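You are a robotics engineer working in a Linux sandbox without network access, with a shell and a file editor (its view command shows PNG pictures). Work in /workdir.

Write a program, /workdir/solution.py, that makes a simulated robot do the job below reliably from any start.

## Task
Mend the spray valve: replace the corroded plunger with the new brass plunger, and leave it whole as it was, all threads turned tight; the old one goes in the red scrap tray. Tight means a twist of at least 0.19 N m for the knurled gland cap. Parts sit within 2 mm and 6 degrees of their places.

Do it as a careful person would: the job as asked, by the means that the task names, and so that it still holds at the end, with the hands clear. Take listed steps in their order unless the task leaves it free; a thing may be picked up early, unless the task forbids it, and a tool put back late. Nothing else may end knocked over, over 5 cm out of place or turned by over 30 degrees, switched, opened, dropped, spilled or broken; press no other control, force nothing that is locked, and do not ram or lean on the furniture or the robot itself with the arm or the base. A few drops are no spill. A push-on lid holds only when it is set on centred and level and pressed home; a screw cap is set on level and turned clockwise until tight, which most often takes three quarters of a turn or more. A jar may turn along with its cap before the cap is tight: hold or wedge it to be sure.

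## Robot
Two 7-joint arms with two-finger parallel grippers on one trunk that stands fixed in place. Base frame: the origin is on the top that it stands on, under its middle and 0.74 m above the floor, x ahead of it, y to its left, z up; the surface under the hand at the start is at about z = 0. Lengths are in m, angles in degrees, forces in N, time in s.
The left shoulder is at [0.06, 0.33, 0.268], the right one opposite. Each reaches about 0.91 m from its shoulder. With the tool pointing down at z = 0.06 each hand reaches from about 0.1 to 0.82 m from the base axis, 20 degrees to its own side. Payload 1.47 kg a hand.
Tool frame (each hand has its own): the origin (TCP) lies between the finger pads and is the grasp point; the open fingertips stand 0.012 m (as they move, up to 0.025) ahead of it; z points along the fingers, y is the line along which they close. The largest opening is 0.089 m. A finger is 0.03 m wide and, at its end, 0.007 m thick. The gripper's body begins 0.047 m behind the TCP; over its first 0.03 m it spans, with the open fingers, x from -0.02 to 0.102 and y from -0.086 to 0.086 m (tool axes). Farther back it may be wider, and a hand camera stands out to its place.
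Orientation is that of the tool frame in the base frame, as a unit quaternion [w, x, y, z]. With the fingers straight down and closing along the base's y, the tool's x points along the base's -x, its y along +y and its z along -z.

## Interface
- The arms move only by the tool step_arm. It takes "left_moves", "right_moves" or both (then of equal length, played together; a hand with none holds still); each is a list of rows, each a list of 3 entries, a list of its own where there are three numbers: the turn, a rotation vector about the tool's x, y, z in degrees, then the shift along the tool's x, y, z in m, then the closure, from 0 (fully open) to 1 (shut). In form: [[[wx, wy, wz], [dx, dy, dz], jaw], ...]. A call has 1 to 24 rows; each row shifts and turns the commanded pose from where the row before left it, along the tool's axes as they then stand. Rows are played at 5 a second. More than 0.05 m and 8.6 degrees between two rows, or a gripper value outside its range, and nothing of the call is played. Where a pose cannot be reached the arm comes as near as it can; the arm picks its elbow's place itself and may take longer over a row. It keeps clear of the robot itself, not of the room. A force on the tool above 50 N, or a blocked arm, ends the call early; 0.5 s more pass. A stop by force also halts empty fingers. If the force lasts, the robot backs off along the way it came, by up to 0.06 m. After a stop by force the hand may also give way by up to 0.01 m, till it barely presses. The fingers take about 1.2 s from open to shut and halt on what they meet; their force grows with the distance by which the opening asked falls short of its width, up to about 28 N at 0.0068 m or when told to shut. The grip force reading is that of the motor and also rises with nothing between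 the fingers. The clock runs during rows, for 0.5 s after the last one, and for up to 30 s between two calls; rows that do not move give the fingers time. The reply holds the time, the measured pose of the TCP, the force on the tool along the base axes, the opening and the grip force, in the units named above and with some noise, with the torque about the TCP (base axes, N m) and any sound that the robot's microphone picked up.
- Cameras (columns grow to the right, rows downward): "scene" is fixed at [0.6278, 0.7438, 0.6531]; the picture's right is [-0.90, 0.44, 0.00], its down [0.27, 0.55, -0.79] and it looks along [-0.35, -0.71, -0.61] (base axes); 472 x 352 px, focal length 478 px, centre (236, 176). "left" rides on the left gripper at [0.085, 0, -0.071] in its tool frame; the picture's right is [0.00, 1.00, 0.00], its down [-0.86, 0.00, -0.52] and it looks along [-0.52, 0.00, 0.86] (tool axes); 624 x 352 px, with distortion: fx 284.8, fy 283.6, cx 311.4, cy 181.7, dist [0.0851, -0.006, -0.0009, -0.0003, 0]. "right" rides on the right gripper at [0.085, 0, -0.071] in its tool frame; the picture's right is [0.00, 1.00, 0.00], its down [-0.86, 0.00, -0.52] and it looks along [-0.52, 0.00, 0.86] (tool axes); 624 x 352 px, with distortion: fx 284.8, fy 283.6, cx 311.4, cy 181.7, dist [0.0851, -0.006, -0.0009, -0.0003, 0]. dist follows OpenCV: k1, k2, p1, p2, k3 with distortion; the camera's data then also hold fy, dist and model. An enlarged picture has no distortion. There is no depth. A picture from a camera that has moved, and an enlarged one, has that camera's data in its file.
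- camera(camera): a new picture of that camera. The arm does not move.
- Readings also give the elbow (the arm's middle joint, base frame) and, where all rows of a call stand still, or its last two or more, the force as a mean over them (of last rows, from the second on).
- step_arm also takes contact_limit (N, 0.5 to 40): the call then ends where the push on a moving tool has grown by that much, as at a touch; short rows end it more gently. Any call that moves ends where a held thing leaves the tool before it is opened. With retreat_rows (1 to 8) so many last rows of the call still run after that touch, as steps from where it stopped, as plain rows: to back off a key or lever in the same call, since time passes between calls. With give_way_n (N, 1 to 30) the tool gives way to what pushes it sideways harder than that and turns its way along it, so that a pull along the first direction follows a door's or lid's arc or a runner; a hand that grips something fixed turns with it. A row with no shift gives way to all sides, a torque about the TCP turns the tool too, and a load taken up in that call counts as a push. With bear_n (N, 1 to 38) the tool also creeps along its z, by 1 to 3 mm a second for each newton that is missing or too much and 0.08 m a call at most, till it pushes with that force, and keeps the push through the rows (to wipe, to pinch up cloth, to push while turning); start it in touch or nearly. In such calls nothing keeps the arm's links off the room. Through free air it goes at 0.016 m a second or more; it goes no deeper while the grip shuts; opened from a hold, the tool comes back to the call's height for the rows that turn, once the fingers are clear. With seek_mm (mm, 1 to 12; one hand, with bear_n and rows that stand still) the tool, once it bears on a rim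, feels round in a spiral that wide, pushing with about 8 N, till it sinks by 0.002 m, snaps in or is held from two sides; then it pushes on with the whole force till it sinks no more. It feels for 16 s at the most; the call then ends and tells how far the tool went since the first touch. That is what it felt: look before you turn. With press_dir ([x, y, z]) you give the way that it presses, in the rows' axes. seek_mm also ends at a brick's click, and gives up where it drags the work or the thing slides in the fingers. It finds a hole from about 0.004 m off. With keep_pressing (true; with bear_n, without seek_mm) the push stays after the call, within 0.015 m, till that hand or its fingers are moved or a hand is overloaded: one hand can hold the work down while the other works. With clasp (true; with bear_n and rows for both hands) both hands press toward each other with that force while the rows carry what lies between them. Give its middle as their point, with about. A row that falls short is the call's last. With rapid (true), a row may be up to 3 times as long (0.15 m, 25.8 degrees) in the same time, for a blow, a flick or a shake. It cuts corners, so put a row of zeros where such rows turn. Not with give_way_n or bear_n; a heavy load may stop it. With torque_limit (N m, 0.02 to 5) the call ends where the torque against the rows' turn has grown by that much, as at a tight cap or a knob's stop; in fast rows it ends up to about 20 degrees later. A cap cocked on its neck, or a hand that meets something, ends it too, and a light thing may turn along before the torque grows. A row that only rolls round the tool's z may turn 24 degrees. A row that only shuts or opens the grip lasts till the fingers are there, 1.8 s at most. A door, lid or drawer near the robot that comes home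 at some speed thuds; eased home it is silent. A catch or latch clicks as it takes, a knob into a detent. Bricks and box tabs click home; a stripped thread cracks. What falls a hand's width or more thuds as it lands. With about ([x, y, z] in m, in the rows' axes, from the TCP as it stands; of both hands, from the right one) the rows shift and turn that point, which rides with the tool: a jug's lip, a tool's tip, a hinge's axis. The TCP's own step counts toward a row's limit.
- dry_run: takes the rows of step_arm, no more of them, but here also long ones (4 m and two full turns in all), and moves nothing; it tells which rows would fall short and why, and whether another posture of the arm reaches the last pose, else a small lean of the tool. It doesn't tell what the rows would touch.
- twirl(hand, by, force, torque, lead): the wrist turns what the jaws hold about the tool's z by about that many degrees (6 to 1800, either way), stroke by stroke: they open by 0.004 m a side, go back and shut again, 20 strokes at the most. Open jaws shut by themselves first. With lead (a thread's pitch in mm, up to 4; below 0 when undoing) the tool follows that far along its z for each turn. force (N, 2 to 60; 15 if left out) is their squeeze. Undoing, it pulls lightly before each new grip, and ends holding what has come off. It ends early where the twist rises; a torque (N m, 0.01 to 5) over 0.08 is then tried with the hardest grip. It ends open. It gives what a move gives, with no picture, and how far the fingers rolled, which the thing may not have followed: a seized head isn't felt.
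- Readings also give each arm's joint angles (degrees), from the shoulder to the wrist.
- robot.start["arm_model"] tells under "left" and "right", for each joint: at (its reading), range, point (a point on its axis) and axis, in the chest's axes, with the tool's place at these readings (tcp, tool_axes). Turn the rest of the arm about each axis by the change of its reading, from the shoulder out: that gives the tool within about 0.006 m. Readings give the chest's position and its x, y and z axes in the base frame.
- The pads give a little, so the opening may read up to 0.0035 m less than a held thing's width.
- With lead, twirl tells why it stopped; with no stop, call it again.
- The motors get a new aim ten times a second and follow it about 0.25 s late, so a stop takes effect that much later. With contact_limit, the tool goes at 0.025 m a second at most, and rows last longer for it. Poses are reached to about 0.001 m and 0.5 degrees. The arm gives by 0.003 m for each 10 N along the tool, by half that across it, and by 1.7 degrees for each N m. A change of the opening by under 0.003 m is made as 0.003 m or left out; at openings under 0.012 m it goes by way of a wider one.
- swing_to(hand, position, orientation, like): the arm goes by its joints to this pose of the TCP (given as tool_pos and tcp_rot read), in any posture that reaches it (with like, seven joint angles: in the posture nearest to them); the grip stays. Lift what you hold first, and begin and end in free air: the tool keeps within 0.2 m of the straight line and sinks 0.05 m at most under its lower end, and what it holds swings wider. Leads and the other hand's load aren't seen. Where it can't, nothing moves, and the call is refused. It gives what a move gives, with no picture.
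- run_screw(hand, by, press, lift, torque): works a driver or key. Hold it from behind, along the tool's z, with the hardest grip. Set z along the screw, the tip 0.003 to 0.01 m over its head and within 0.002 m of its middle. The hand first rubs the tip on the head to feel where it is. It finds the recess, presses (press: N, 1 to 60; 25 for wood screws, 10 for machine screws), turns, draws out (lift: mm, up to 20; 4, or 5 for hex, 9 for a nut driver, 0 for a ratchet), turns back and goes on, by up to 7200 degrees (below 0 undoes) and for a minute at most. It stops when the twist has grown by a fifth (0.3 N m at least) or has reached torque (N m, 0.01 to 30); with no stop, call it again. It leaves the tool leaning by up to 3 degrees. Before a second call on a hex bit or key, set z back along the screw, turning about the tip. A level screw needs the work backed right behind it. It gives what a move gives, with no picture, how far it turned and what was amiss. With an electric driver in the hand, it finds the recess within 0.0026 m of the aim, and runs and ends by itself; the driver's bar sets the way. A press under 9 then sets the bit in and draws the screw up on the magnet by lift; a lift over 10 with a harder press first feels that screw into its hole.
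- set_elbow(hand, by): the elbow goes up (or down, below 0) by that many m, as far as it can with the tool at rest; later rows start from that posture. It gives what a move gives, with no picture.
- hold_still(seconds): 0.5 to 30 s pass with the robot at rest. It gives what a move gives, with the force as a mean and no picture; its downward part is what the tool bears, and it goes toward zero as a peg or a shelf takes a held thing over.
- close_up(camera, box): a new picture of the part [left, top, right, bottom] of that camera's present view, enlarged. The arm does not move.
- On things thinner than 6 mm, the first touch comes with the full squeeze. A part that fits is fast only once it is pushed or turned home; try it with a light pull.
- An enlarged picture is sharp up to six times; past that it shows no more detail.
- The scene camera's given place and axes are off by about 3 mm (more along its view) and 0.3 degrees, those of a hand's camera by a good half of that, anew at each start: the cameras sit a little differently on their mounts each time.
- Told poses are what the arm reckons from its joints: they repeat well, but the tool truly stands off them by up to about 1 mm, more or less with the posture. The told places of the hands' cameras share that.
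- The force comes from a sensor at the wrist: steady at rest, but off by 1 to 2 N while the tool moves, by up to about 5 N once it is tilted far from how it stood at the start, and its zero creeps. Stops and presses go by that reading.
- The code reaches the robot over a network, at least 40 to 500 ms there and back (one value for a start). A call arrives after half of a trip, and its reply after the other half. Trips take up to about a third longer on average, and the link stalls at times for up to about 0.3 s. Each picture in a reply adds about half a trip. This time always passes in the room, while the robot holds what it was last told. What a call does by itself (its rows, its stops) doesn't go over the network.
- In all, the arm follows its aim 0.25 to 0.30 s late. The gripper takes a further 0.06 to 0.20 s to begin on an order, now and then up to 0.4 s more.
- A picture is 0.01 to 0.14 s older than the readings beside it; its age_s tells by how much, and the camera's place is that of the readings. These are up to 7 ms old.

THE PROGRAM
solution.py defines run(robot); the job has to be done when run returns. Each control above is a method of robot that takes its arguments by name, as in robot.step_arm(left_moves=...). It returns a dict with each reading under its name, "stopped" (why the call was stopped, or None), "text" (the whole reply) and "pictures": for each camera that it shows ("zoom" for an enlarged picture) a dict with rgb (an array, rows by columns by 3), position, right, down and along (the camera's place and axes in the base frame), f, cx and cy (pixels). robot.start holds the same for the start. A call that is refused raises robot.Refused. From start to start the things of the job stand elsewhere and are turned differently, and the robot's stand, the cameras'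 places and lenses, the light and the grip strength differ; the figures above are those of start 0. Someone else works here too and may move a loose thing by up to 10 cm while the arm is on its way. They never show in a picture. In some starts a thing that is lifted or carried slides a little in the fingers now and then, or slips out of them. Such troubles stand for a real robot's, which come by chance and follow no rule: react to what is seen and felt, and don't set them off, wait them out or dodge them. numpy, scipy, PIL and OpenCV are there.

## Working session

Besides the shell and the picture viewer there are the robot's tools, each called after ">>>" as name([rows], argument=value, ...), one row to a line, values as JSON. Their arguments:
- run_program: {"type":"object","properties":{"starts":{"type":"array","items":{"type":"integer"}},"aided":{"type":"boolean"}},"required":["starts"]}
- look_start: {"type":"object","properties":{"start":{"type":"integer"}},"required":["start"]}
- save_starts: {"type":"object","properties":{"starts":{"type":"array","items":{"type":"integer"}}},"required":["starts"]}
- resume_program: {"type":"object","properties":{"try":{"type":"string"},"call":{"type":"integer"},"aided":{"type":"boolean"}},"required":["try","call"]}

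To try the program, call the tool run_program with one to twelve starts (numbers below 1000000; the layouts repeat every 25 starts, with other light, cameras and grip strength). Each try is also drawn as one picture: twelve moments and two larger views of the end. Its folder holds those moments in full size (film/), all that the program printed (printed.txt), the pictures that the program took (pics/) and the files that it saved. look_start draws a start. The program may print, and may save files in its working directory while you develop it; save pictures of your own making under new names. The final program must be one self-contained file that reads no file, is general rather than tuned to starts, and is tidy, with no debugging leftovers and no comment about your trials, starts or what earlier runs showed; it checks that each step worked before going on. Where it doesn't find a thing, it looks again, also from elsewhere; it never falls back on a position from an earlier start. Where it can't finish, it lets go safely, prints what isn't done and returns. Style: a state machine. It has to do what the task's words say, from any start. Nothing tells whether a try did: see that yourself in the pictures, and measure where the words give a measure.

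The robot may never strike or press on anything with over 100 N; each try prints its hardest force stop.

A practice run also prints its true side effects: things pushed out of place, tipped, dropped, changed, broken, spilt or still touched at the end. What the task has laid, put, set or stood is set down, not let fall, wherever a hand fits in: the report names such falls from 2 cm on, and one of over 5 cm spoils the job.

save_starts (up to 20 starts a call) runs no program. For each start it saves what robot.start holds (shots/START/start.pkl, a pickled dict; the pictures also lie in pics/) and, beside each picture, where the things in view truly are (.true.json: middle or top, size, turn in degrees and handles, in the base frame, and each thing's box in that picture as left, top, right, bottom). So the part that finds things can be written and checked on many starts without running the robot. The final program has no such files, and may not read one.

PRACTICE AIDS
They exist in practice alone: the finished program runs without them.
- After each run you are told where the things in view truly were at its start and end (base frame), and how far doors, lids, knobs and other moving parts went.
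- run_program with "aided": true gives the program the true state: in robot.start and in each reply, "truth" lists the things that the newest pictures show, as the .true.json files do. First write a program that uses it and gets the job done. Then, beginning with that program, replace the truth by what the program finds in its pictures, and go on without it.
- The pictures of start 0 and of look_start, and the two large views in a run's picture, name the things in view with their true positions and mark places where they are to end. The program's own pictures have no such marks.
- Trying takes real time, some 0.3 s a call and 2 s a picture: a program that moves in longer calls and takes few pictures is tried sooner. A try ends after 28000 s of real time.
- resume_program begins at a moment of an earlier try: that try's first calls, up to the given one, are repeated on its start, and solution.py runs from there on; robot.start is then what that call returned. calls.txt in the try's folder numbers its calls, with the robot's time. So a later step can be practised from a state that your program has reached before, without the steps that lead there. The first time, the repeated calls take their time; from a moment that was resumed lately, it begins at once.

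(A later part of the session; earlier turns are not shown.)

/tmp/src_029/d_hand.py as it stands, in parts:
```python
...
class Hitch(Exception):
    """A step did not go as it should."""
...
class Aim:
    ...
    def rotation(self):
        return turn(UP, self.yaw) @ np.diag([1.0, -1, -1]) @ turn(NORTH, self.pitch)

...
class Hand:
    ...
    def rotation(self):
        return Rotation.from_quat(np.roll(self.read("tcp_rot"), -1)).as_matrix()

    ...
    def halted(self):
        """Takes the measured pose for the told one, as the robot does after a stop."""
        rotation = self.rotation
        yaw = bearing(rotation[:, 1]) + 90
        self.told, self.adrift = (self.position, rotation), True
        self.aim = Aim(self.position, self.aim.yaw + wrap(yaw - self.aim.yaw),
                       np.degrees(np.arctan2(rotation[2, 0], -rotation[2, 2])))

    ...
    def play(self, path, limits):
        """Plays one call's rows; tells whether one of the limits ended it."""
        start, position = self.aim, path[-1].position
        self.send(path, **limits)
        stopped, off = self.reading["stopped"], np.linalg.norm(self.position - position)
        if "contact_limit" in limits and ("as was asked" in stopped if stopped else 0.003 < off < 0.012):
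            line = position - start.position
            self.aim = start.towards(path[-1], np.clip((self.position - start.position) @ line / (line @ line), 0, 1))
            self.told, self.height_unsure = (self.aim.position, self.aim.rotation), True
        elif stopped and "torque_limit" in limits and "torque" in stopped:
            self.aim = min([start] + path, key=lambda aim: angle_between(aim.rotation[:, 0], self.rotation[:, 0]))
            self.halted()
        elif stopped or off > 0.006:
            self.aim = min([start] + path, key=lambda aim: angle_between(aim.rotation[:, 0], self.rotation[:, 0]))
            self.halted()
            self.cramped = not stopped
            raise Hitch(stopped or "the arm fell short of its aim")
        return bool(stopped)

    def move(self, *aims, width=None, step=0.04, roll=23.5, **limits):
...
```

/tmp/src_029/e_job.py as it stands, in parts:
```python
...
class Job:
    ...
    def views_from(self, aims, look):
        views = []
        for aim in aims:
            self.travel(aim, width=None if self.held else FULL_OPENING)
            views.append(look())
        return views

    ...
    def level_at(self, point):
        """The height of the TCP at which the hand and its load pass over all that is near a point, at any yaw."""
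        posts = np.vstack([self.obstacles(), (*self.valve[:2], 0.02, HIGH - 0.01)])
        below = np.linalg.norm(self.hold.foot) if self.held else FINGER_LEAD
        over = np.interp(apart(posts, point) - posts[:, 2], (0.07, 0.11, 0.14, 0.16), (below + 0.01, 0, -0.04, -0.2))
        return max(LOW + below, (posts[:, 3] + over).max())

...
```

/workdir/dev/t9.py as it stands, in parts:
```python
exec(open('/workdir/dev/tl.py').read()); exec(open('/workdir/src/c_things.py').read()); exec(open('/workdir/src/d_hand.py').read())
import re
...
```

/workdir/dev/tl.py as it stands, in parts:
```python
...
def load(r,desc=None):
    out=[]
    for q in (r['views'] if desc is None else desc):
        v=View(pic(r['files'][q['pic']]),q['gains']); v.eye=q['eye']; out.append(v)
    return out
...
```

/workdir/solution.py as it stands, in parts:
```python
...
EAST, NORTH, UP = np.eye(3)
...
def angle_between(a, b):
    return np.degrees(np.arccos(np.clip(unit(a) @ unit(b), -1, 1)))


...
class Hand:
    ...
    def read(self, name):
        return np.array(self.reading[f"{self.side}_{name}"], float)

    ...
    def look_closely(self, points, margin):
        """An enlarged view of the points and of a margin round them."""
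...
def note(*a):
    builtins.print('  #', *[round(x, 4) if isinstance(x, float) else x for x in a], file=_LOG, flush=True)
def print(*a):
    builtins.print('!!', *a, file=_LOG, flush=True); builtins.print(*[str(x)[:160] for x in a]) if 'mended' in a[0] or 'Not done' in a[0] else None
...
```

```bash
cd /workdir && sed -n 331,660p src/e_job.py; cat dev/wrap.py
```

```text
        return balls + [(*point, part.shape.radius + 0.006)
                        for part, pose in self.loose.items() for point in pose.along(part.shape)]

    def obstacles(self, but=None):
        """What stands on the table, as posts (x, y, radius, top)."""
        posts = [(*self.valve[:2], 0.02, stack_shape(self.stack, self.perch).height), (*self.valve[:2], 0.04, 0.035)]
        posts += [(*point[:2], 0.002, TRAY_RIM) for tray in self.trays.values() for point in tray.rim()]
        posts += [(*point[:2], part.shape.radius, point[2] + part.shape.radius)
                  for part, pose in self.loose.items() if part is not but for point in pose.along(part.shape)]
        return np.array(posts + (head_posts(self.plate) + leaflet_posts(self.leaflet) if self.plate else []))

    # ------------------------------------------------------------ looks

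    def views_from(self, aims, look):
        views = []
        for aim in aims:
            self.travel(aim, width=None if self.held else FULL_OPENING)
            views.append(look())
        return views

    def calibrate(self, aims):
        """Sights the valve's cap from several sides, which tells both its axis and how the camera truly sits."""
        hand, guess = self.hand, Pose(at_height(self.valve, CAP.seat))
        sightings, offsets = [], []
        for view in self.views_from(aims, lambda: hand.look_closely(guess.along(CAP.shape), 0.03)):
            pose = fit([view], CAP.shape, guess, 0.009)
            pose = fit([view], CAP.shape, pose, 0.003, shifts=(EAST, NORTH, unit(view.eye - pose.foot)))
            if pose.score < LIKELY:
                raise Hitch("the valve is not where it seemed to be")
            sightings.append(pose.foot - CAP.seat * UP)
            offsets.append(np.hstack([np.eye(3)[:, :2], -view.axes.T]))
        solution = np.linalg.lstsq(np.vstack(offsets), np.concatenate(sightings), rcond=None)[0]
        note("sight", solution, (np.vstack(offsets) @ solution - np.concatenate(sightings)) * 1000)
        self.valve, hand.mount = at_height(solution, 0), hand.mount + solution[2:]

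    def look_over_bench(self):
        """Views of the whole bench, always from the same aims; they also tell where the larger things stand."""
        hand = self.hand
        if not self.lookouts:
            aims = hand.circle(at_height(self.valve, 0.34))
            tray = self.trays["yellow"].centre
            yaw = hand.azimuth(tray) + aims[-1].yaw - hand.azimuth(self.valve)
            self.lookouts = aims + [Aim(at_height(tray + 0.04 * heading(yaw), 0.24), yaw)]
        views = self.views_from(self.lookouts, hand.look)
        self.plate = find_plate(views, self.valve)
        self.leaflet = self.leaflet or find_leaflet(views + [self.scene], self.valve, self.trays.values())
        note("bench", self.plate.yaw, self.leaflet.centre, self.leaflet.yaw, self.leaflet.score)
        for colour in self.trays:
            self.track_tray(colour, views)
        return views

    def track_tray(self, colour, views):
        """Tells whether the views show a tray in its place; if they show it elsewhere, it is followed."""
        old, new = self.trays[colour], find_tray(views, colour)
        moved = apart(new.centre, old.centre)
        note("tray", colour, new.centre, new.yaw, new.score)
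        if new.score > 0.5 and moved < 0.2:
            self.trays[colour] = new
            for pose in self.loose.values():
                if old.margin(pose.foot) > 0 and moved > 0.03:
                    pose.foot = pose.foot + new.centre - old.centre
        return new.score > 0.25 and moved < 0.02

    def visit_tray(self, colour):
        """Looks at a tray from over its middle, if need be from higher up and other sides; returns the view."""
        hand = self.hand
        for level, side in ((0, None), (0.3, 0), (0.2, 1), (0.2, 2)):
            place = self.trays[colour].centre
            place = at_height(place, max(level, self.level_at(place)))
            self.travel(hand.aim_near(place) if side is None else hand.circle(place)[side])
            view = hand.look()
            if self.track_tray(colour, [view]):
                return view
        raise Hitch(f"the {colour} tray is not to be seen")

    def study(self, part, spot):
        """The pose of a part that may lie anyhow near a spot, as seen from three sides."""
        hand, spot = self.hand, self.floor_under(spot)
        aims = [aim for aim in hand.circle(at_height(spot, self.level_at(spot))) if hand.can_follow(self.route(aim))]
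        if len(aims) < 2:
            return Pose(spot)
        views = self.views_from(aims, lambda: hand.look_closely(spot[None] + 0.01 * UP, 0.035 + 0.7 * part.shape.height))
        pose = find_part(views, part, spot)
        middle = pose.at(part.shape.height / 2)
        note("study", part.name, middle, "tilt", round(angle_between(pose.axis, UP)), round(bearing(pose.axis)), pose.score)
        others = [self.valve] + [other.at(thing.shape.height / 2) for thing, other in self.loose.items()]
        if apart(np.array(others), middle).min() < 0.008:
            return Pose(spot)
        return Pose(self.floor_under(middle), UP, pose.score) if pose.upright else pose

    def visit_part(self, part, aim):
        """Measures the pose of a loose part anew; one look from over the aim will do if it stands upright."""
        guess = self.loose.pop(part)
        spot = self.last_seen[part] = guess.at(part.shape.height / 2)
        pose = Pose(self.floor_under(spot))
        if guess.upright and not aim.pitch:
            self.travel(aim.at(OVER_TRAY), width=part.width + SPARE_OPENING)
            view = self.hand.look_closely(pose.along(part.shape), part.shape.radius + 0.02)
            pose = fit([view], part.shape, pose, 0.012)
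            note("measure", part.name, (pose.foot - guess.foot) * 1000, pose.score)
        if pose.score < SURE:
            pose = self.study(part, spot)
        if pose.score < LIKELY:
            raise Hitch(f"the {part.name} is not where it was")
        self.loose[part] = pose

    def visit_valve(self, yaw, part):
        self.travel(Aim(at_height(self.valve, OVER_VALVE), yaw), width=part.width + SPARE_OPENING)
        self.check_valve()

    def look_at_valve(self):
        return self.hand.look_closely(self.valve + np.outer([0.06, 0.145], UP), 0.025)

    def read_valve(self, views):
        """Reads which parts are on the valve and how high the topmost sits, and returns the valve's pose."""
        expected, fallen = self.stack, self.next_on_valve()
        stacks = [expected, expected[:-1]] + [expected + (fallen,)] * (fallen in self.missing())
        readings = [(stack, perch * MM) for stack in stacks for perch in np.arange(0, 21.1, 1.5)]
        pose = Pose(self.valve)
        for blur in (0.6 * MM, 0.3 * MM):
            stack, perch = max(readings, key=lambda reading: support(views, stack_shape(*reading), pose, blur))
            pose = fit(views, stack_shape(stack, perch), pose, 0.003, keep=2)
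        note("valve", len(stack), perch, (pose.foot - self.valve) * 1000, pose.score)
        if pose.score < LIKELY or self.sighted and apart(pose.foot, self.valve) > 0.002:
            self.sighted = False
            raise Hitch("the valve does not look as it should")
        self.stack, self.perch = stack, perch
        if len(stack) < len(expected):
            self.last_seen[expected[-1]] = self.valve
            raise Hitch(f"the {expected[-1].name} is not on the valve")
        return pose

    def check_valve(self):
        self.read_valve([self.look_at_valve()])

    def check_hold(self):
        """Makes sure that the part is still in the fingers, and sees how far it has slid along them."""
        hand, part = self.hand, self.held
        if not self.still_held():
            raise Hitch(f"the {part.name} has slipped out")
        if self.hold.axis[2] < -0.99:
            position, rotation = hand.position, hand.rotation
            guess = Pose(position + rotation @ self.hold.foot, rotation @ self.hold.axis)
            view = hand.look_closely(guess.along(part.shape), part.shape.radius + 0.014)
            pose = fit([view], part.shape, guess, (0.012, 0.001), shifts=rotation.T[[2, 1]])
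            slide = (pose.foot - guess.foot) @ rotation[:, 2]
            note("hold", part.name, slide * 1000, self.hold.foot * 1000, pose.score)
            if slide > 0.002 and pose.score > LIKELY:
                self.hold.foot = self.hold.foot + slide * UP

    # ------------------------------------------------------------ plans

    def rate(self, aims, part, spans):
        """The room round the hand at each aim, and how well the aim does by that and by the wrist's twist."""
        hand = self.hand
        robot = [(0, 0, 0.08, 1)] + [(*other.arm.base[:2], 0.07, 1) for other in self.hands]
        room = hand_clearance(aims, spans + SPARE_OPENING, np.vstack([self.obstacles(but=part), robot]))
        twists = np.abs([aim.yaw - hand.azimuth(aim.position) for aim in aims])
        ratings = np.minimum(room, 0.02) + 4 * np.minimum(room - 0.003, 0)
        return room, ratings - 3e-4 * np.maximum(twists - TWIST_LIMIT, 0)

    def best_aim(self, aims, merits, part, spans):
        """The aim that does best by its merit and its rating, of those that the arm can get to."""
        hand = self.hand
        room, ratings = self.rate(aims, part, spans)
        ratings += merits - [2e-5 * abs(aim.yaw - hand.aim.yaw) for aim in aims]
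        ratings -= [0.03 * sum(aim.resembles(other) for other in self.failed_aims) for aim in aims]
        ranked = [index for index in np.argsort(-ratings) if room[index] > -0.003]
        for rank in np.unique(np.geomspace(1, len(ranked), 40).astype(int)) if ranked else ():
            aim = aims[ranked[rank - 1]]
            if hand.can_follow(self.route(aim)):
                note("aim", aim.position, round(aim.yaw), aim.pitch, "rank", rank, "room", room[ranked[rank - 1]], "merit", merits[ranked[rank - 1]])
                return aim
        raise Hitch(f"there is no way for the hand to take or leave the {part.name}")

    def grip_on(self, part):
        """The aim at which to take a loose part: along its axis if it stands, else so as to right it.

        Where there is no room for that, a lying part is taken askew or by its ends.
        """
        hand, pose, height = self.hand, self.loose[part], part.shape.height
        yaws = bearing(pose.axis) + (np.arange(0, 360, 10) if abs(pose.axis[2]) > 0.98 else GRIP_YAWS)
        shifts = np.array([0, -0.008, 0.008])
        options = [(hand.aim_at(pose.at(part.grip) + shift * heading(yaw), yaw), 0.11 - 2 * abs(shift), part.width)
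                   for yaw in yaws for shift in shifts / 2 if pose.upright]
        for way, yaw, pitch in itertools.product(part.ways_up(pose), yaws, (SCOOP, 0, -SCOOP)):
            axis, sin = way.axis @ Aim(way.foot, yaw, pitch).rotation, heading(pitch)[1]
            askew, span = abs(axis[1]), part.span(axis)
            point = way.at(height * (0.7 if span == part.width else 0.5))
            level = max(point[2], way.at(height / 2)[2])
            floor = max(self.floor_under(point)[2], level - 0.02)
            merit = 0.03 * (2 - abs(laying_pitch(part, settled(axis))[1]) / 90) - 0.05 * askew
            for lift, shift in itertools.product((0.0005, 0.004, 0.008, 0.012), shifts):
                tcp = at_height(point + shift * heading(yaw), floor + lift) + tcp_over_tips(yaw, pitch)
                depth = level - floor - lift - askew * (FINGER_WIDTH / 2 * abs(sin) - shift * sin)
                firmness = min(depth, 0.012) + 10 * min(depth - 0.004, 0) - 0.3 * abs(shift)
                options.append((hand.aim_at(tcp, yaw, pitch), merit + firmness, span))
        aims, merits, spans = zip(*options)
        return self.best_aim(aims, np.array(merits), part, np.array(spans))

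    def free_place(self, view, tray, part):
        """The aim at which to let go of the held part on a bare spot of a tray."""
        pitch, tilt = laying_pitch(part, self.hold.axis)
        pitch -= np.clip(pitch - 45, 0, LEAN)
        rotation = Aim(tray.centre, 0, pitch).rotation
        ahead, _, height = resting(part.shape, np.zeros(3), rotation @ self.hold.axis).foot - rotation @ self.hold.foot
        extent = np.hypot(part.shape.radius, part.shape.height / 2 * (abs(tilt) == 90))
        places = tray.points(grid(*[np.arange(-0.096, 0.1, 0.012)] * 2).reshape(-1, 2))
        places = places[tray.margin(places) > extent + 0.022]
        others = [pose.foot for pose in self.loose.values() if tray.margin(pose.foot) > 0]
        spread = np.min([apart(places, other) for other in others], axis=0) if others else tray.margin(places)
        merits = 2 * np.minimum(bare_reach(view, places) - extent, 0.02) + 0.1 * spread - ~self.hand.reaches(places)
        twists = np.linspace(-TWIST_LIMIT, TWIST_LIMIT, 17)
        aims = [Aim(place + ahead * heading(yaw) + height * UP, yaw, pitch)
                for place in places for yaw in self.hand.azimuth(place) + twists]
        merits = np.repeat(merits, len(twists))
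        if tilt and part is not OLD:    # it will have to be scooped up from there
            head = bearing(rotation @ self.hold.axis)
            scoops = [self.hand.aim_at(aim.position + aim.rotation @ self.hold.foot + 0.02 * UP, aim.yaw + head, SCOOP)
                      for aim in aims]
            merits += self.rate(scoops, part, part.width)[1]
        return self.best_aim(aims, merits, part, part.span(self.hold.axis))

    def level_at(self, point):
        """The height of the TCP at which the hand and its load pass over all that is near a point, at any yaw."""
        posts = np.vstack([self.obstacles(), (*self.valve[:2], 0.02, HIGH - 0.01)])
        below = np.linalg.norm(self.hold.foot) if self.held else FINGER_LEAD
        over = np.interp(apart(posts, point) - posts[:, 2], (0.07, 0.11, 0.14, 0.16), (below + 0.01, 0, -0.04, -0.2))
        return max(LOW + below, (posts[:, 3] + over).max())

    def route(self, aim):
        """The way to an aim: up, over what lies between with the fingers pointing down, and down."""
        start = self.hand.aim
        distance = apart(aim.position, start.position)
        if distance < 0.02 and max(abs(aim.yaw - start.yaw), abs(aim.pitch - start.pitch)) < 5:
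            return [start.at(max(start.position[2], aim.position[2])), aim]
        stops = [Aim(start.position, start.yaw).towards(Aim(aim.position, aim.yaw), share)
                 for share in np.linspace(0, 1, 2 + int(distance / 0.035))]
        stops = [stop.at(max(stop.position[2], self.level_at(stop.position))) for stop in stops]
        return [start.at(stops[0].position[2]), *stops, aim.at(stops[-1].position[2]), aim]

    def holding_aim(self, foot, yaw):
        """The aim at which the foot of a part that is held true is at a place."""
        return Aim(foot - Aim(foot, yaw).rotation @ self.hold.foot, yaw)

    # ------------------------------------------------------------ movements

    def travel(self, aim, width=None):
        route = self.route(aim)
        if len(route) > 2:
            self.hand.move(route.pop(0))
            self.hand.steady()
        self.hand.move(*route, width=width)

    def grasp_on_valve(self, part, yaw):
        self.visit_valve(yaw, part)
        pose = Pose(at_height(self.valve, part.seat + self.perch))
        self.grasp(part, pose, Aim(pose.at(part.grip), yaw))

    def take_hanging(self, views):
        """Takes hold of a missing part if the views show it hanging aslant on the valve."""
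        part = self.next_on_valve()
        if self.held or part not in self.missing():
            return False
        pose = best_resting(views, part.shape, at_height(self.valve, part.seat + 0.015), (0, 20))
        note("hanging", part.name, pose)
        if pose.score < LIKELY or pose.upright:
            return False
        aims = [self.hand.aim_at(pose.at(part.grip), bearing(pose.axis) + side) for side in (0, 180)]
        self.grasp(part, pose, min(aims, key=lambda aim: abs(aim.yaw - self.hand.azimuth(self.valve))))
        self.stack += (part,)
        return True

    def grasp(self, part, pose, aim):
        hand, half = self.hand, part.shape.height / 2
        top = pose.foot[2] + underside(part.shape, -pose.axis)
        self.travel(aim.at(top + 0.035), width=part.span(pose.axis @ aim.rotation) + SPARE_OPENING)
        self.failed_aims.append(aim)
        if hand.move(aim, contact_limit=4):
            if hand.position[2] > aim.position[2] + 0.003:
                raise Hitch(f"the fingers met something on the way to the {part.name}")
            hand.move(hand.aim.raised(0.001))
        axes = [settled(way.axis @ aim.rotation) for way in part.ways_up(pose)]
        axis = min(axes, key=lambda axis: abs(laying_pitch(part, axis)[1]))
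        hand.set_opening(part.span(axis) - SQUEEZE)
        note("grip", part.name, hand.read("opening"), hand.read("gripper_force"), axis)
        if not hand.grips(part.span(axis)):
            raise Hitch(f"the fingers missed the {part.name}")
        middle = (pose.at(half) - hand.position) @ aim.rotation * [1, 0, 1]
        self.held, self.hold, self.failed_aims = part, Pose(middle - half * axis, axis, 1.0), []

    def release(self):
        """Opens the fingers a little; what they held is missing until it is seen again."""
        hand = self.hand
        if self.held:
            self.last_seen[self.held] = hand.position
        self.held = self.hold = None
        hand.set_opening(min(hand.read("opening") + SPARE_OPENING, FULL_OPENING))

    def stroke(self, yaw, **options):
        """Turns the gland cap along its thread; tells whether a limit ended the turn."""
        aim = self.hand.aim
        return self.hand.move(Aim(aim.position + (yaw - aim.yaw) / 360 * THREAD_PITCH * UP, yaw), **options)

    def regrip(self, yaw):
        hand = self.hand
        hand.move(hand.aim, Aim(hand.aim.position, yaw), width=GLAND.width + 0.008)
        hand.set_opening(GLAND.width - SQUEEZE)
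        if not hand.grips(GLAND.width):
            raise Hitch("the fingers missed the gland cap")

    def twist_home(self, azimuth):
        """Turns the gland cap on by small steps; tells whether it came to take the full twist."""
        hand = self.hand
        if hand.aim.yaw - azimuth < 50 - TWIST_LIMIT:
            self.regrip(azimuth - 40)
        for _ in range(15):
            self.stroke(hand.aim.yaw - 4)
            if abs(hand.read("torque")[2]) > TIGHT:
                return True
        return False


def run(robot):
    Job(robot).run()


# ================= development wrapper (not part of the final program)
import builtins, time as _time, traceback
np.set_printoptions(precision=4, suppress=True, linewidth=220)
_LOG = open('log.txt', 'w')
_T0 = _time.time()
def note(*a):
    builtins.print('  #', *[round(x, 4) if isinstance(x, float) else x for x in a], file=_LOG, flush=True)
def print(*a):
    builtins.print('!!', *a, file=_LOG, flush=True); builtins.print(*[str(x)[:160] for x in a]) if 'mended' in a[0] or 'Not done' in a[0] else None
class _Spy:
    def __init__(s, robot):
        s._r = robot; s.start = robot.start; s.Refused = robot.Refused; s.n = 0; s.last = {}; s.side = 'left'
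        s._truth(robot.start)
    def _truth(s, r):
        for t in r.get('truth', []):
            if 'centre' not in t: continue
            v = (t['centre'], t['tilt'], t['yaw'])
            o = s.last.get(t['name'])
            if o is None or o[0] != v[0] or o[1] != v[1] or abs(wrap(o[2] - v[2])) > 3:
                builtins.print('      T', t['name'], *v, file=_LOG)
                s.last[t['name']] = v
    def __getattr__(s, name):
        f = getattr(s._r, name)
        def call(**k):
            s.n += 1
            if name in ('camera', 'close_up'): _PICS[0] += 1
            try: r = f(**k)
            except s.Refused as e:
                builtins.print(s.n, name, 'REFUSED', e, file=_LOG, flush=True); raise
            side = None if name == 'dry_run' else k.get('hand') or ('left' if 'left_moves' in k else 'right' if 'right_moves' in k else None)
            if side:
                rows = k.get(side + '_moves', [])
                ex = [l for l in r['text'].split('\n') if not l.startswith(('left_', 'right_', 'chest', 'clock')) and 'joints allow' not in l]
                builtins.print(s.n, name[:5], side[0], len(rows), {a: b for a, b in k.items() if not isinstance(b, list) and a != 'hand'} or '', 't%.1f/%.0f' % (r['clock'], _time.time() - _T0), r[side + '_tool_pos'], 'F', r[side + '_force'], 'T', r[side + '_torque'][2], 'op', r[side + '_opening'], r[side + '_gripper_force'], 'J', [round(j) for j in r[side + '_joint angles']], 'STOP' if r['stopped'] else '', ' '.join(ex)[:200], file=_LOG)
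            else:
                builtins.print(s.n, name, k.get('camera', '') if name != 'dry_run' else r['text'][:150], file=_LOG)
            s._truth(r); _LOG.flush()
            return r
        return call
def _trace(name):
    f = getattr(Job, name)
    def g(self, *a, **k):
        builtins.print('==', name, self.held.name if self.held else '', len(self.stack), file=_LOG); return f(self, *a, **k)
    g.__name__ = name; setattr(Job, name, g)
for _n in 'survey sight_valve take_off unscrew lift_off set_down pick_up put_on tighten let_go recover inspect give_up search'.split():
    if hasattr(Job, _n): _trace(_n)
_PICS = [-1]; _REC = []
_view_init = View.__init__
def _vi(self, picture, gains=1.0, tcp=None, mount=None):
    _view_init(self, picture, gains, tcp, mount); self.dev = (_PICS[0], gains, mount)
View.__init__ = _vi
def _record(name):
    f = globals()[name]
    def g(views, *a, **k):
        import sys, pickle
        t0 = _time.process_time(); p = f(views, *a, **k)
        fr = sys._getframe(1); job = fr.f_locals.get('self'); part = fr.f_locals.get('part')
        if name != 'fit': builtins.print('  # cpu', name, round(_time.process_time() - t0, 1), file=_LOG)
        if isinstance(job, Job):
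            desc = lambda vs: [dict(pic=v.dev[0], gains=v.dev[1], eye=v.eye) for v in vs]
            _REC.append(dict(name=name, fn=fr.f_code.co_name, views=desc(views), part=part and part.name, stack=[q.name for q in job.stack], held=job.held and job.held.name,
                args=(desc(a[0]),) + a[1:] if name == 'find_spots' else a[1] if name == 'find_part' else None,
                found=(p.foot, p.axis, p.score) if isinstance(p, Pose) else p if name == 'find_spots' else None, valve=job.valve, truth=dict(job.robot.last)))
            pickle.dump(_REC, open('fits.pkl', 'wb'))
        return p
    globals()[name] = g
for _n in ('fit', 'find_part', 'find_spots', 'find_leaflet'): _record(_n)
_run = run
def run(robot):
    try:
        _run(_Spy(robot))
        import resource; builtins.print('  # total cpu', _time.process_time(), 'rss', resource.getrusage(0).ru_maxrss // 1000, file=_LOG, flush=True)
    except Exception:
        builtins.print(traceback.format_exc(), file=_LOG, flush=True); builtins.print(traceback.format_exc()[-600:])
```

```bash
cd /workdir && python3 - <<'E'
import re
p='src/e_job.py'; s=open(p).read()
old="""        views = self.views_from(aims, lambda: hand.look_closely(spot[None] + 0.01 * UP, 0.035 + 0.7 * part.shape.height))
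"""
new="""        margin = 0.035 + 0.7 * part.shape.height
        views = self.views_from(aims, lambda: hand.look_closely(spot[None] + 0.01 * UP, margin))
"""
assert old in s
s=s.replace(old,new)
old="""    def level_at(self, point):
"""
open(p,'w').write(s)
E
cat > final.sh <<'E'
#!/bin/bash
cd /workdir
python3 - <<'P'
import glob
parts = [''.join(l for l in open(f) if not l.lstrip().startswith('note(')).strip('\n') for f in sorted(glob.glob('src/[a-z]_*.py'))]
open('solution.py', 'w').write('\n\n\n'.join(parts) + '\n')
P
python3 -m pyflakes solution.py; awk 'length > 120 {print FILENAME": "FNR": "length}' solution.py; wc -l solution.py; grep -n 'note(\|truth\|open(' solution.py
E
chmod +x final.sh; ./final.sh; python3 -m pycodestyle --max-line-length=120 solution.py 2>&1 | head
python3 - <<'E'
import ast,collections
src=open('/workdir/solution.py').read()
t=ast.parse(src)
defs=collections.Counter(); uses=collections.Counter()
for n in ast.walk(t):
    if isinstance(n,(ast.FunctionDef,ast.ClassDef)): defs[n.name]+=1
    elif isinstance(n,ast.Name):
        (defs if isinstance(n.ctx,ast.Store) else uses)[n.id]+=1
    elif isinstance(n,ast.Attribute):
        (defs if isinstance(n.ctx,ast.Store) else uses)[n.attr]+=1
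    elif isinstance(n,ast.arg): defs[n.arg]+=1
print([d for d in defs if not uses[d]])
# unused locals / args per function
for f in ast.walk(t):
    if isinstance(f,ast.FunctionDef):
        st={n.id for n in ast.walk(f) if isinstance(n,ast.Name) and isinstance(n.ctx,ast.Store)}|{a.arg for a in f.args.args}
        ld={n.id for n in ast.walk(f) if isinstance(n,ast.Name) and isinstance(n.ctx,ast.Load)}
        if st-ld-{'_'}: print(f.name, st-ld-{'_'})
E
```

```text
1478 solution.py
python3.13: No module named pycodestyle
['__init__', '__post_init__', '_']
python3.13: No module named pyflakes
```

```bash
cd /workdir && python3 - <<'E'
p='src/d_hand.py'; s=open(p).read()
old="""        elif stopped and "torque_limit" in limits and "torque" in stopped:
            self.aim = min([start] + path, key=lambda aim: angle_between(aim.rotation[:, 0], self.rotation[:, 0]))
            self.halted()
        elif stopped or off > 0.006:
            self.aim = min([start] + path, key=lambda aim: angle_between(aim.rotation[:, 0], self.rotation[:, 0]))
            self.halted()
            self.cramped = not stopped
            raise Hitch(stopped or "the arm fell short of its aim")
"""
new="""        elif stopped or off > 0.006:
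            self.aim = min([start] + path, key=lambda aim: angle_between(aim.rotation[:, 0], self.rotation[:, 0]))
            self.halted()
            if not (stopped and "torque_limit" in limits and "torque" in stopped):
                self.cramped = not stopped
                raise Hitch(stopped or "the arm fell short of its aim")
"""
assert old in s
open(p,'w').write(s.replace(old,new))
E
sed -i 's/python3 -m pyflakes solution.py; //' final.sh; ./final.sh
python3 - <<'E'
import symtable,builtins,importlib.util
src=open('/workdir/solution.py').read()
spec=importlib.util.spec_from_file_location('s','/workdir/solution.py'); m=importlib.util.module_from_spec(spec); import sys; sys.modules['s']=m; spec.loader.exec_module(m)
def walk(t):
    for s in t.get_symbols():
        if s.is_global() and s.is_referenced() and not hasattr(m,s.get_name()) and not hasattr(builtins,s.get_name()): print('undefined',t.get_name(),s.get_name())
    for c in t.get_children(): walk(c)
walk(symtable.symtable(src,'s','exec')); print('ok')
E
md5sum solution.py
```

```text
1476 solution.py
undefined top z
ok
0e0d7ed124daa49397f0a6d3b6cdeb09  solution.py
```

>>> run_program(starts=[109,110,111,112,113,114,115,116,117,118,119,120], aided=false)

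```text
start 109: the program ran to its end; ended at 402 s after 294 calls; force stops 0; side effects: none; picture: runs/030_start109/film.png
truly, at the start (base frame, m): clamped spray head middle [0.311, 0.134, 0.041], turned -121.0 degrees; new brass plunger middle [0.516, 0.304, 0.035], turned -119.0 degrees; blue push cap middle [0.336, 0.177, 0.129], turned -121.0 degrees; knurled gland cap middle [0.336, 0.177, 0.094], turned -121.0 degrees; valve scrap top [0.17, -0.028, 0.004], turned -135.0 degrees; spray valve leaflet middle [0.558, 0.067, 0.133], turned -130.0 degrees; yellow parts tray middle [0.478, 0.371, 0.007], turned -119.0 degrees
truly, at the end (base frame, m): clamped spray head middle [0.31, 0.134, 0.041], turned -121.0 degrees; blue push cap middle [0.337, 0.177, 0.129], turned -34.0 degrees; knurled gland cap middle [0.336, 0.177, 0.094], turned 14.0 degrees; corroded plunger middle [0.196, -0.054, 0.035], turned -138.0 degrees; valve scrap top [0.17, -0.028, 0.004], turned -135.0 degrees; red scrap tray middle [0.17, -0.028, 0.007], turned -135.0 degrees; insulating tape middle [0.248, -0.346, 0.01], turned -135.0 degrees; spray valve leaflet middle [0.558, 0.067, 0.133], turned -130.0 degrees
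The valve is mended and the corroded plunger is in the scrap tray.

start 110: the program ran to its end; ended at 425 s after 289 calls; force stops 0; side effects: none; picture: runs/030_start110/film.png
truly, at the start (base frame, m): clamped spray head middle [0.353, 0.105, 0.041], turned -128.0 degrees; new brass plunger middle [0.509, 0.288, 0.035], turned -138.0 degrees; blue push cap middle [0.383, 0.144, 0.129], turned -128.0 degrees; knurled gland cap middle [0.383, 0.144, 0.094], turned -128.0 degrees; valve scrap top [0.17, -0.028, 0.004], turned -135.0 degrees; spray valve leaflet middle [0.589, 0.054, 0.133], turned -130.0 degrees; yellow parts tray middle [0.496, 0.364, 0.007], turned -138.0 degrees
truly, at the end (base frame, m): clamped spray head middle [0.353, 0.105, 0.041], turned -128.0 degrees; blue push cap middle [0.383, 0.145, 0.129], turned -124.0 degrees; knurled gland cap middle [0.383, 0.145, 0.094], turned 31.0 degrees; corroded plunger middle [0.187, -0.042, 0.035], turned 131.0 degrees; valve scrap top [0.17, -0.028, 0.004], turned -135.0 degrees; red scrap tray middle [0.17, -0.028, 0.007], turned -135.0 degrees; insulating tape middle [0.247, -0.346, 0.01], turned -135.0 degrees; spray valve leaflet middle [0.589, 0.054, 0.133], turned -130.0 degrees
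The valve is mended and the corroded plunger is in the scrap tray.

start 111: the program ran to its end; ended at 422 s after 300 calls; force stops 0; side effects: none; picture: runs/030_start111/film.png
truly, at the start (base frame, m): clamped spray head middle [0.289, -0.24, 0.041], turned -91.0 degrees; new brass plunger middle [0.249, -0.011, 0.035], turned -115.0 degrees; blue push cap middle [0.29, -0.19, 0.129], turned -91.0 degrees; knurled gland cap middle [0.29, -0.19, 0.094], turned -91.0 degrees; valve scrap top [0.29, -0.45, 0.004], turned -90.0 degrees; spray valve leaflet middle [0.525, -0.189, 0.133], turned -93.0 degrees; red scrap tray middle [0.29, -0.45, 0.007], turned -90.0 degrees; torch middle [0.58, 0.24, 0.022], turned -70.0 degrees; yellow parts tray middle [0.207, 0.053, 0.007], turned -115.0 degrees; insulating tape middle [0.57, -0.62, 0.01], turned -90.0 degrees
truly, at the end (base frame, m): clamped spray head middle [0.289, -0.24, 0.041], turned -91.0 degrees; new brass plunger middle [0.29, -0.19, 0.101], turned -115.0 degrees; blue push cap middle [0.291, -0.19, 0.129], turned -111.0 degrees; knurled gland cap middle [0.29, -0.19, 0.094], turned -90.0 degrees; corroded plunger middle [0.289, -0.449, 0.035], turned -116.0 degrees; valve scrap top [0.29, -0.45, 0.004], turned -90.0 degrees; red scrap tray middle [0.29, -0.45, 0.007], turned -90.0 degrees; spray valve leaflet middle [0.525, -0.189, 0.133], turned -93.0 degrees; insulating tape middle [0.57, -0.62, 0.01], turned -90.0 degrees
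The valve is mended and the corroded plunger is in the scrap tray.

start 112: the program ran to its end; ended at 427 s after 294 calls; force stops 0; side effects: none; picture: runs/030_start112/film.png
truly, at the start (base frame, m): clamped spray head middle [0.276, -0.185, 0.041], turned -60.0 degrees; new brass plunger middle [0.426, 0.087, 0.035], turned -74.0 degrees; blue push cap middle [0.251, -0.141, 0.129], turned -60.0 degrees; knurled gland cap middle [0.251, -0.141, 0.094], turned -60.0 degrees; valve scrap top [0.34, -0.4, 0.004], turned -90.0 degrees; spray valve leaflet middle [0.609, -0.15, 0.133], turned -90.0 degrees; yellow parts tray middle [0.353, 0.107, 0.007], turned -74.0 degrees; red scrap tray middle [0.34, -0.4, 0.007], turned -90.0 degrees; insulating tape middle [0.62, -0.57, 0.01], turned -90.0 degrees
truly, at the end (base frame, m): clamped spray head middle [0.276, -0.185, 0.041], turned -60.0 degrees; new brass plunger middle [0.25, -0.142, 0.101], turned -73.0 degrees; blue push cap middle [0.251, -0.141, 0.129], turned -34.0 degrees; knurled gland cap middle [0.251, -0.141, 0.094], turned 91.0 degrees; corroded plunger middle [0.352, -0.401, 0.035], turned -68.0 degrees; valve scrap top [0.34, -0.4, 0.004], turned -90.0 degrees; red scrap tray middle [0.34, -0.4, 0.007], turned -90.0 degrees; spray valve leaflet middle [0.609, -0.15, 0.133], turned -90.0 degrees; insulating tape middle [0.62, -0.57, 0.01], turned -90.0 degrees
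The valve is mended and the corroded plunger is in the scrap tray.

start 113: the program ran to its end; ended at 416 s after 298 calls; force stops 0; side effects: none; picture: runs/030_start113/film.png
truly, at the start (base frame, m): clamped spray head middle [0.325, 0.104, 0.041], turned 161.0 degrees; new brass plunger middle [0.501, 0.27, 0.035], turned -131.0 degrees; blue push cap middle [0.373, 0.088, 0.129], turned 161.0 degrees; knurled gland cap middle [0.373, 0.088, 0.094], turned 161.0 degrees; valve scrap top [0.17, -0.028, 0.004], turned -135.0 degrees; spray valve leaflet middle [0.542, -0.021, 0.133], turned -135.0 degrees; red scrap tray middle [0.17, -0.028, 0.007], turned -135.0 degrees; yellow parts tray middle [0.478, 0.343, 0.007], turned -131.0 degrees
truly, at the end (base frame, m): clamped spray head middle [0.325, 0.104, 0.041], turned 161.0 degrees; blue push cap middle [0.373, 0.088, 0.129], turned 161.0 degrees; knurled gland cap middle [0.373, 0.088, 0.094], turned -37.0 degrees; corroded plunger middle [0.188, -0.043, 0.035], turned 75.0 degrees; valve scrap top [0.17, -0.028, 0.004], turned -135.0 degrees; red scrap tray middle [0.17, -0.028, 0.007], turned -135.0 degrees; spray valve leaflet middle [0.542, -0.021, 0.133], turned -135.0 degrees; insulating tape middle [0.248, -0.346, 0.01], turned -135.0 degrees
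The valve is mended and the corroded plunger is in the scrap tray.

start 114: the program ran to its end; ended at 436 s after 320 calls; force stops 0; side effects: none; picture: runs/030_start114/film.png
truly, at the start (base frame, m): clamped spray head middle [0.184, 0.11, 0.041], turned -117.0 degrees; new brass plunger middle [0.4, 0.195, 0.035], turned -136.0 degrees; blue push cap middle [0.207, 0.155, 0.129], turned -117.0 degrees; knurled gland cap middle [0.207, 0.155, 0.094], turned -117.0 degrees; valve scrap top [0.099, -0.099, 0.004], turned -135.0 degrees; spray valve leaflet middle [0.502, 0.009, 0.133], turned -142.0 degrees; yellow parts tray middle [0.384, 0.269, 0.007], turned -136.0 degrees
truly, at the end (base frame, m): clamped spray head middle [0.184, 0.11, 0.041], turned -117.0 degrees; blue push cap middle [0.208, 0.155, 0.129], turned -40.0 degrees; knurled gland cap middle [0.207, 0.155, 0.094], turned -22.0 degrees; corroded plunger middle [0.126, -0.143, 0.035], turned -148.0 degrees; valve scrap top [0.099, -0.099, 0.004], turned -135.0 degrees; red scrap tray middle [0.099, -0.099, 0.007], turned -135.0 degrees; insulating tape middle [0.177, -0.417, 0.01], turned -135.0 degrees; spray valve leaflet middle [0.502, 0.009, 0.133], turned -142.0 degrees
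The valve is mended and the corroded plunger is in the scrap tray.

start 115: the program ran to its end; ended at 413 s after 292 calls; force stops 0; side effects: none; picture: runs/030_start115/film.png
truly, at the start (base frame, m): clamped spray head middle [0.24, 0.182, 0.041], turned -125.0 degrees; new brass plunger middle [0.342, 0.433, 0.035], turned -85.0 degrees; blue push cap middle [0.268, 0.223, 0.129], turned -125.0 degrees; knurled gland cap middle [0.268, 0.223, 0.094], turned -125.0 degrees; valve scrap top [0.29, -0.05, 0.004], turned -90.0 degrees; spray valve leaflet middle [0.535, 0.182, 0.133], turned -85.0 degrees; yellow parts tray middle [0.274, 0.468, 0.007], turned -85.0 degrees; red scrap tray middle [0.29, -0.05, 0.007], turned -90.0 degrees; torch middle [0.58, 0.64, 0.022], turned -70.0 degrees; insulating tape middle [0.57, -0.22, 0.01], turned -90.0 degrees
truly, at the end (base frame, m): clamped spray head middle [0.24, 0.182, 0.041], turned -125.0 degrees; blue push cap middle [0.268, 0.223, 0.129], turned -107.0 degrees; knurled gland cap middle [0.268, 0.223, 0.094], turned 3.0 degrees; corroded plunger middle [0.29, -0.049, 0.035], turned -117.0 degrees; valve scrap top [0.29, -0.05, 0.004], turned -90.0 degrees; red scrap tray middle [0.29, -0.05, 0.007], turned -90.0 degrees; spray valve leaflet middle [0.535, 0.182, 0.133], turned -85.0 degrees; insulating tape middle [0.57, -0.22, 0.01], turned -90.0 degrees
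The valve is mended and the corroded plunger is in the scrap tray.

start 116: the program ran to its end; ended at 440 s after 303 calls; force stops 0; side effects: none; picture: runs/030_start116/film.png
truly, at the start (base frame, m): clamped spray head middle [0.321, -0.181, 0.041], turned -59.0 degrees; new brass plunger middle [0.436, 0.096, 0.035], turned -81.0 degrees; blue push cap middle [0.295, -0.139, 0.129], turned -59.0 degrees; knurled gland cap middle [0.295, -0.139, 0.094], turned -59.0 degrees; valve scrap top [0.34, -0.4, 0.004], turned -90.0 degrees; spray valve leaflet middle [0.609, -0.15, 0.133], turned -90.0 degrees; yellow parts tray middle [0.366, 0.125, 0.007], turned -81.0 degrees; red scrap tray middle [0.34, -0.4, 0.007], turned -90.0 degrees
truly, at the end (base frame, m): clamped spray head middle [0.321, -0.181, 0.041], turned -59.0 degrees; new brass plunger middle [0.295, -0.138, 0.101], turned -87.0 degrees; blue push cap middle [0.295, -0.138, 0.129], turned -64.0 degrees; knurled gland cap middle [0.295, -0.139, 0.094], turned 123.0 degrees; corroded plunger middle [0.354, -0.401, 0.035], turned -70.0 degrees; valve scrap top [0.34, -0.4, 0.004], turned -90.0 degrees; red scrap tray middle [0.34, -0.4, 0.007], turned -90.0 degrees; spray valve leaflet middle [0.609, -0.15, 0.133], turned -90.0 degrees; insulating tape middle [0.62, -0.57, 0.01], turned -90.0 degrees
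inspect: the arm fell short of its aim
The valve is mended and the corroded plunger is in the scrap tray.

start 117: the program ran to its end; ended at 431 s after 300 calls; force stops 0; side effects: none; picture: runs/030_start117/film.png
truly, at the start (base frame, m): clamped spray head middle [0.361, -0.194, 0.041], turned -147.0 degrees; new brass plunger middle [0.435, 0.041, 0.035], turned -84.0 degrees; blue push cap middle [0.403, -0.166, 0.129], turned -147.0 degrees; knurled gland cap middle [0.403, -0.166, 0.094], turned -147.0 degrees; valve scrap top [0.34, -0.4, 0.004], turned -90.0 degrees; spray valve leaflet middle [0.609, -0.15, 0.133], turned -90.0 degrees; yellow parts tray middle [0.366, 0.074, 0.007], turned -84.0 degrees; red scrap tray middle [0.34, -0.4, 0.007], turned -90.0 degrees
truly, at the end (base frame, m): clamped spray head middle [0.361, -0.194, 0.041], turned -147.0 degrees; new brass plunger middle [0.403, -0.166, 0.101], turned -85.0 degrees; blue push cap middle [0.404, -0.166, 0.129], turned -133.0 degrees; knurled gland cap middle [0.403, -0.166, 0.094], turned 1.0 degrees; corroded plunger middle [0.351, -0.4, 0.035], turned -149.0 degrees; valve scrap top [0.34, -0.4, 0.004], turned -90.0 degrees; red scrap tray middle [0.34, -0.4, 0.007], turned -90.0 degrees; spray valve leaflet middle [0.609, -0.15, 0.133], turned -90.0 degrees; insulating tape middle [0.62, -0.57, 0.01], turned -90.0 degrees
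The valve is mended and the corroded plunger is in the scrap tray.

start 118: the program ran to its end; ended at 426 s after 304 calls; force stops 0; side effects: none; picture: runs/030_start118/film.png
truly, at the start (base frame, m): clamped spray head middle [0.369, 0.089, 0.041], turned -134.0 degrees; new brass plunger middle [0.518, 0.302, 0.035], turned -118.0 degrees; blue push cap middle [0.403, 0.125, 0.129], turned -134.0 degrees; knurled gland cap middle [0.403, 0.125, 0.094], turned -134.0 degrees; valve scrap top [0.17, -0.028, 0.004], turned -135.0 degrees; spray valve leaflet middle [0.566, 0.025, 0.133], turned -137.0 degrees; red scrap tray middle [0.17, -0.028, 0.007], turned -135.0 degrees
truly, at the end (base frame, m): clamped spray head middle [0.369, 0.089, 0.041], turned -134.0 degrees; blue push cap middle [0.403, 0.125, 0.129], turned -138.0 degrees; knurled gland cap middle [0.403, 0.125, 0.094], turned -120.0 degrees; corroded plunger middle [0.195, -0.052, 0.035], turned -174.0 degrees; valve scrap top [0.17, -0.028, 0.004], turned -135.0 degrees; red scrap tray middle [0.17, -0.028, 0.007], turned -135.0 degrees; insulating tape middle [0.248, -0.346, 0.01], turned -135.0 degrees; spray valve leaflet middle [0.566, 0.025, 0.133], turned -137.0 degrees
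The valve is mended and the corroded plunger is in the scrap tray.

start 119: the program ran to its end; ended at 452 s after 305 calls; force stops 0; side effects: none; picture: runs/030_start119/film.png
truly, at the start (base frame, m): clamped spray head middle [0.354, 0.115, 0.041], turned -152.0 degrees; new brass plunger middle [0.489, 0.283, 0.035], turned -141.0 degrees; blue push cap middle [0.398, 0.138, 0.129], turned -152.0 degrees; knurled gland cap middle [0.398, 0.138, 0.094], turned -152.0 degrees; valve scrap top [0.17, -0.028, 0.004], turned -135.0 degrees; spray valve leaflet middle [0.572, 0.023, 0.133], turned -136.0 degrees; yellow parts tray middle [0.479, 0.359, 0.007], turned -141.0 degrees
truly, at the end (base frame, m): clamped spray head middle [0.354, 0.115, 0.041], turned -152.0 degrees; blue push cap middle [0.399, 0.138, 0.129], turned -128.0 degrees; knurled gland cap middle [0.398, 0.138, 0.094], turned 176.0 degrees; corroded plunger middle [0.187, -0.043, 0.035], turned 102.0 degrees; valve scrap top [0.17, -0.028, 0.004], turned -135.0 degrees; red scrap tray middle [0.17, -0.028, 0.007], turned -135.0 degrees; insulating tape middle [0.248, -0.346, 0.01], turned -135.0 degrees; spray valve leaflet middle [0.572, 0.023, 0.133], turned -136.0 degrees
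The valve is mended and the corroded plunger is in the scrap tray.

start 120: the program ran to its end; ended at 430 s after 296 calls; force stops 0; side effects: none; picture: runs/030_start120/film.png
truly, at the start (base frame, m): clamped spray head middle [0.388, -0.242, 0.041], turned -78.0 degrees; new brass plunger middle [0.414, 0.008, 0.035], turned -84.0 degrees; blue push cap middle [0.378, -0.193, 0.129], turned -78.0 degrees; knurled gland cap middle [0.378, -0.193, 0.094], turned -78.0 degrees; valve scrap top [0.34, -0.45, 0.004], turned -90.0 degrees; red scrap tray middle [0.34, -0.45, 0.007], turned -90.0 degrees; yellow parts tray middle [0.345, 0.04, 0.007], turned -84.0 degrees; spray valve leaflet middle [0.584, -0.235, 0.133], turned -90.0 degrees; insulating tape middle [0.62, -0.62, 0.01], turned -90.0 degrees
truly, at the end (base frame, m): clamped spray head middle [0.388, -0.242, 0.041], turned -78.0 degrees; new brass plunger middle [0.377, -0.193, 0.101], turned -84.0 degrees; blue push cap middle [0.378, -0.193, 0.129], turned -58.0 degrees; knurled gland cap middle [0.378, -0.193, 0.094], turned 60.0 degrees; corroded plunger middle [0.339, -0.45, 0.035], turned -113.0 degrees; valve scrap top [0.34, -0.45, 0.004], turned -90.0 degrees; red scrap tray middle [0.34, -0.45, 0.007], turned -90.0 degrees; spray valve leaflet middle [0.584, -0.235, 0.133], turned -90.0 degrees; insulating tape middle [0.62, -0.62, 0.01], turned -90.0 degrees
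The valve is mended and the corroded plunger is in the scrap tray.
```

View /workdir/runs/030_start116/film.png

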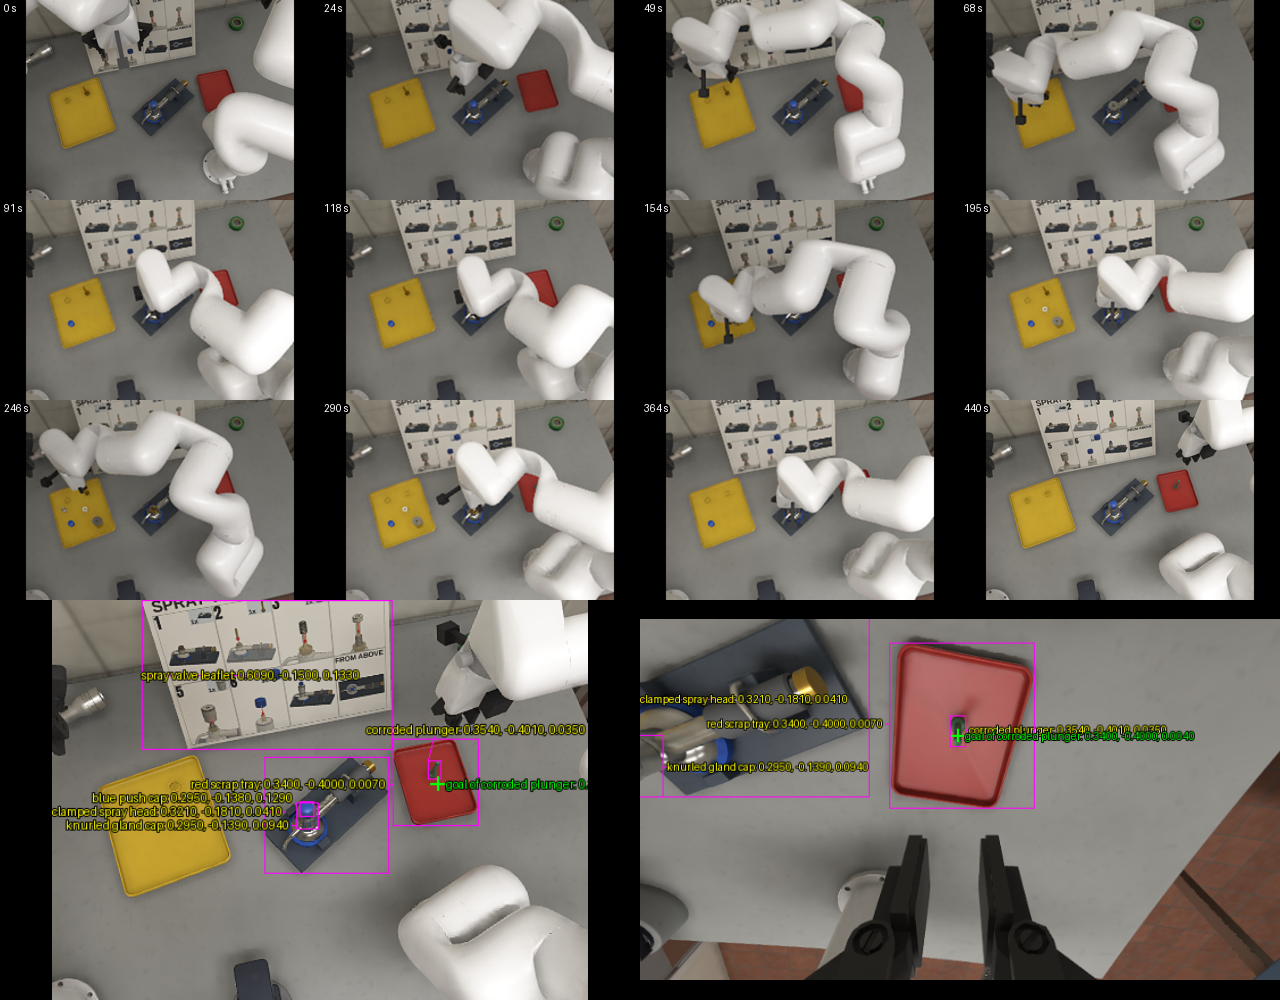

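```bash
cd /workdir; ls runs/030_start116 runs/030_start116/film; ls runs/030_start116/pics | tail -8; tail -22 runs/030_start116/calls.txt | cut -c1-260; grep -c . runs/030_start*/printed.txt
```

```text
runs/030_start116:
calls.txt
film
film.png
pics
printed.txt
solution.py

runs/030_start116/film:
00_0s.png
01_24s.png
02_49s.png
03_68s.png
04_91s.png
05_118s.png
06_154s.png
07_195s.png
08_246s.png
09_290s.png
10_364s.png
11_440s.png
323_zoom.json
323_zoom.png
329_zoom.json
329_zoom.png
333_zoom.json
333_zoom.png
343_zoom.json
343_zoom.png
282 413.3 s close_up
283 414.1 s close_up
284 415.1 s step_arm
285 416.7 s step_arm
286 418.8 s step_arm
287 420.5 s step_arm
288 421.3 s step_arm
289 421.4 s close_up
290 422.4 s dry_run
291 423.3 s step_arm
292 426.6 s step_arm
293 426.7 s close_up
294 428.3 s step_arm
295 428.4 s dry_run
296 429.3 s step_arm
297 430.3 s step_arm
298 432.2 s swing_to
299 432.7 s dry_run
300 433.6 s step_arm
301 438.0 s step_arm
302 438.1 s close_up
303 439.7 s step_arm
runs/030_start109/printed.txt:1
runs/030_start110/printed.txt:1
runs/030_start111/printed.txt:1
runs/030_start112/printed.txt:1
runs/030_start113/printed.txt:1
runs/030_start114/printed.txt:1
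runs/030_start115/printed.txt:1
runs/030_start116/printed.txt:2
runs/030_start117/printed.txt:1
runs/030_start118/printed.txt:1
runs/030_start119/printed.txt:1
runs/030_start120/printed.txt:1
```

```bash
cd /workdir && cat > ends.py <<'E'
import sys,glob,json
from PIL import Image,ImageDraw
import numpy as np
runs=sorted(glob.glob(f'runs/{sys.argv[1]}_start*'))
W,H=400,298
im=Image.new('RGB',(3*(W+200),4*H))
for i,r in enumerate(runs):
    f=sorted(glob.glob(r+'/film/*.png'))[-1]
    a=Image.open(f).convert('RGB').resize((W,H))
    # last close-up that looks at the valve: camera's position highest among last pictures
    js=sorted(glob.glob(r+'/pics/*_zoom.json'))[-5:]
    js=[j for j in js if json.load(open(j))['position'][2]>0.24][-1]
    z=Image.open(js.replace('.json','.png')).convert('RGB'); z.thumbnail((200,H))
    x,y=(i%3)*(W+200),(i//3)*H
    im.paste(a,(x,y)); im.paste(z,(x+W,y)); ImageDraw.Draw(im).text((x+4,y+4),r[-3:],fill=(255,0,0))
im.save('/tmp/ends.png')
E
python3 ends.py 030
```

```text
(no output)
```

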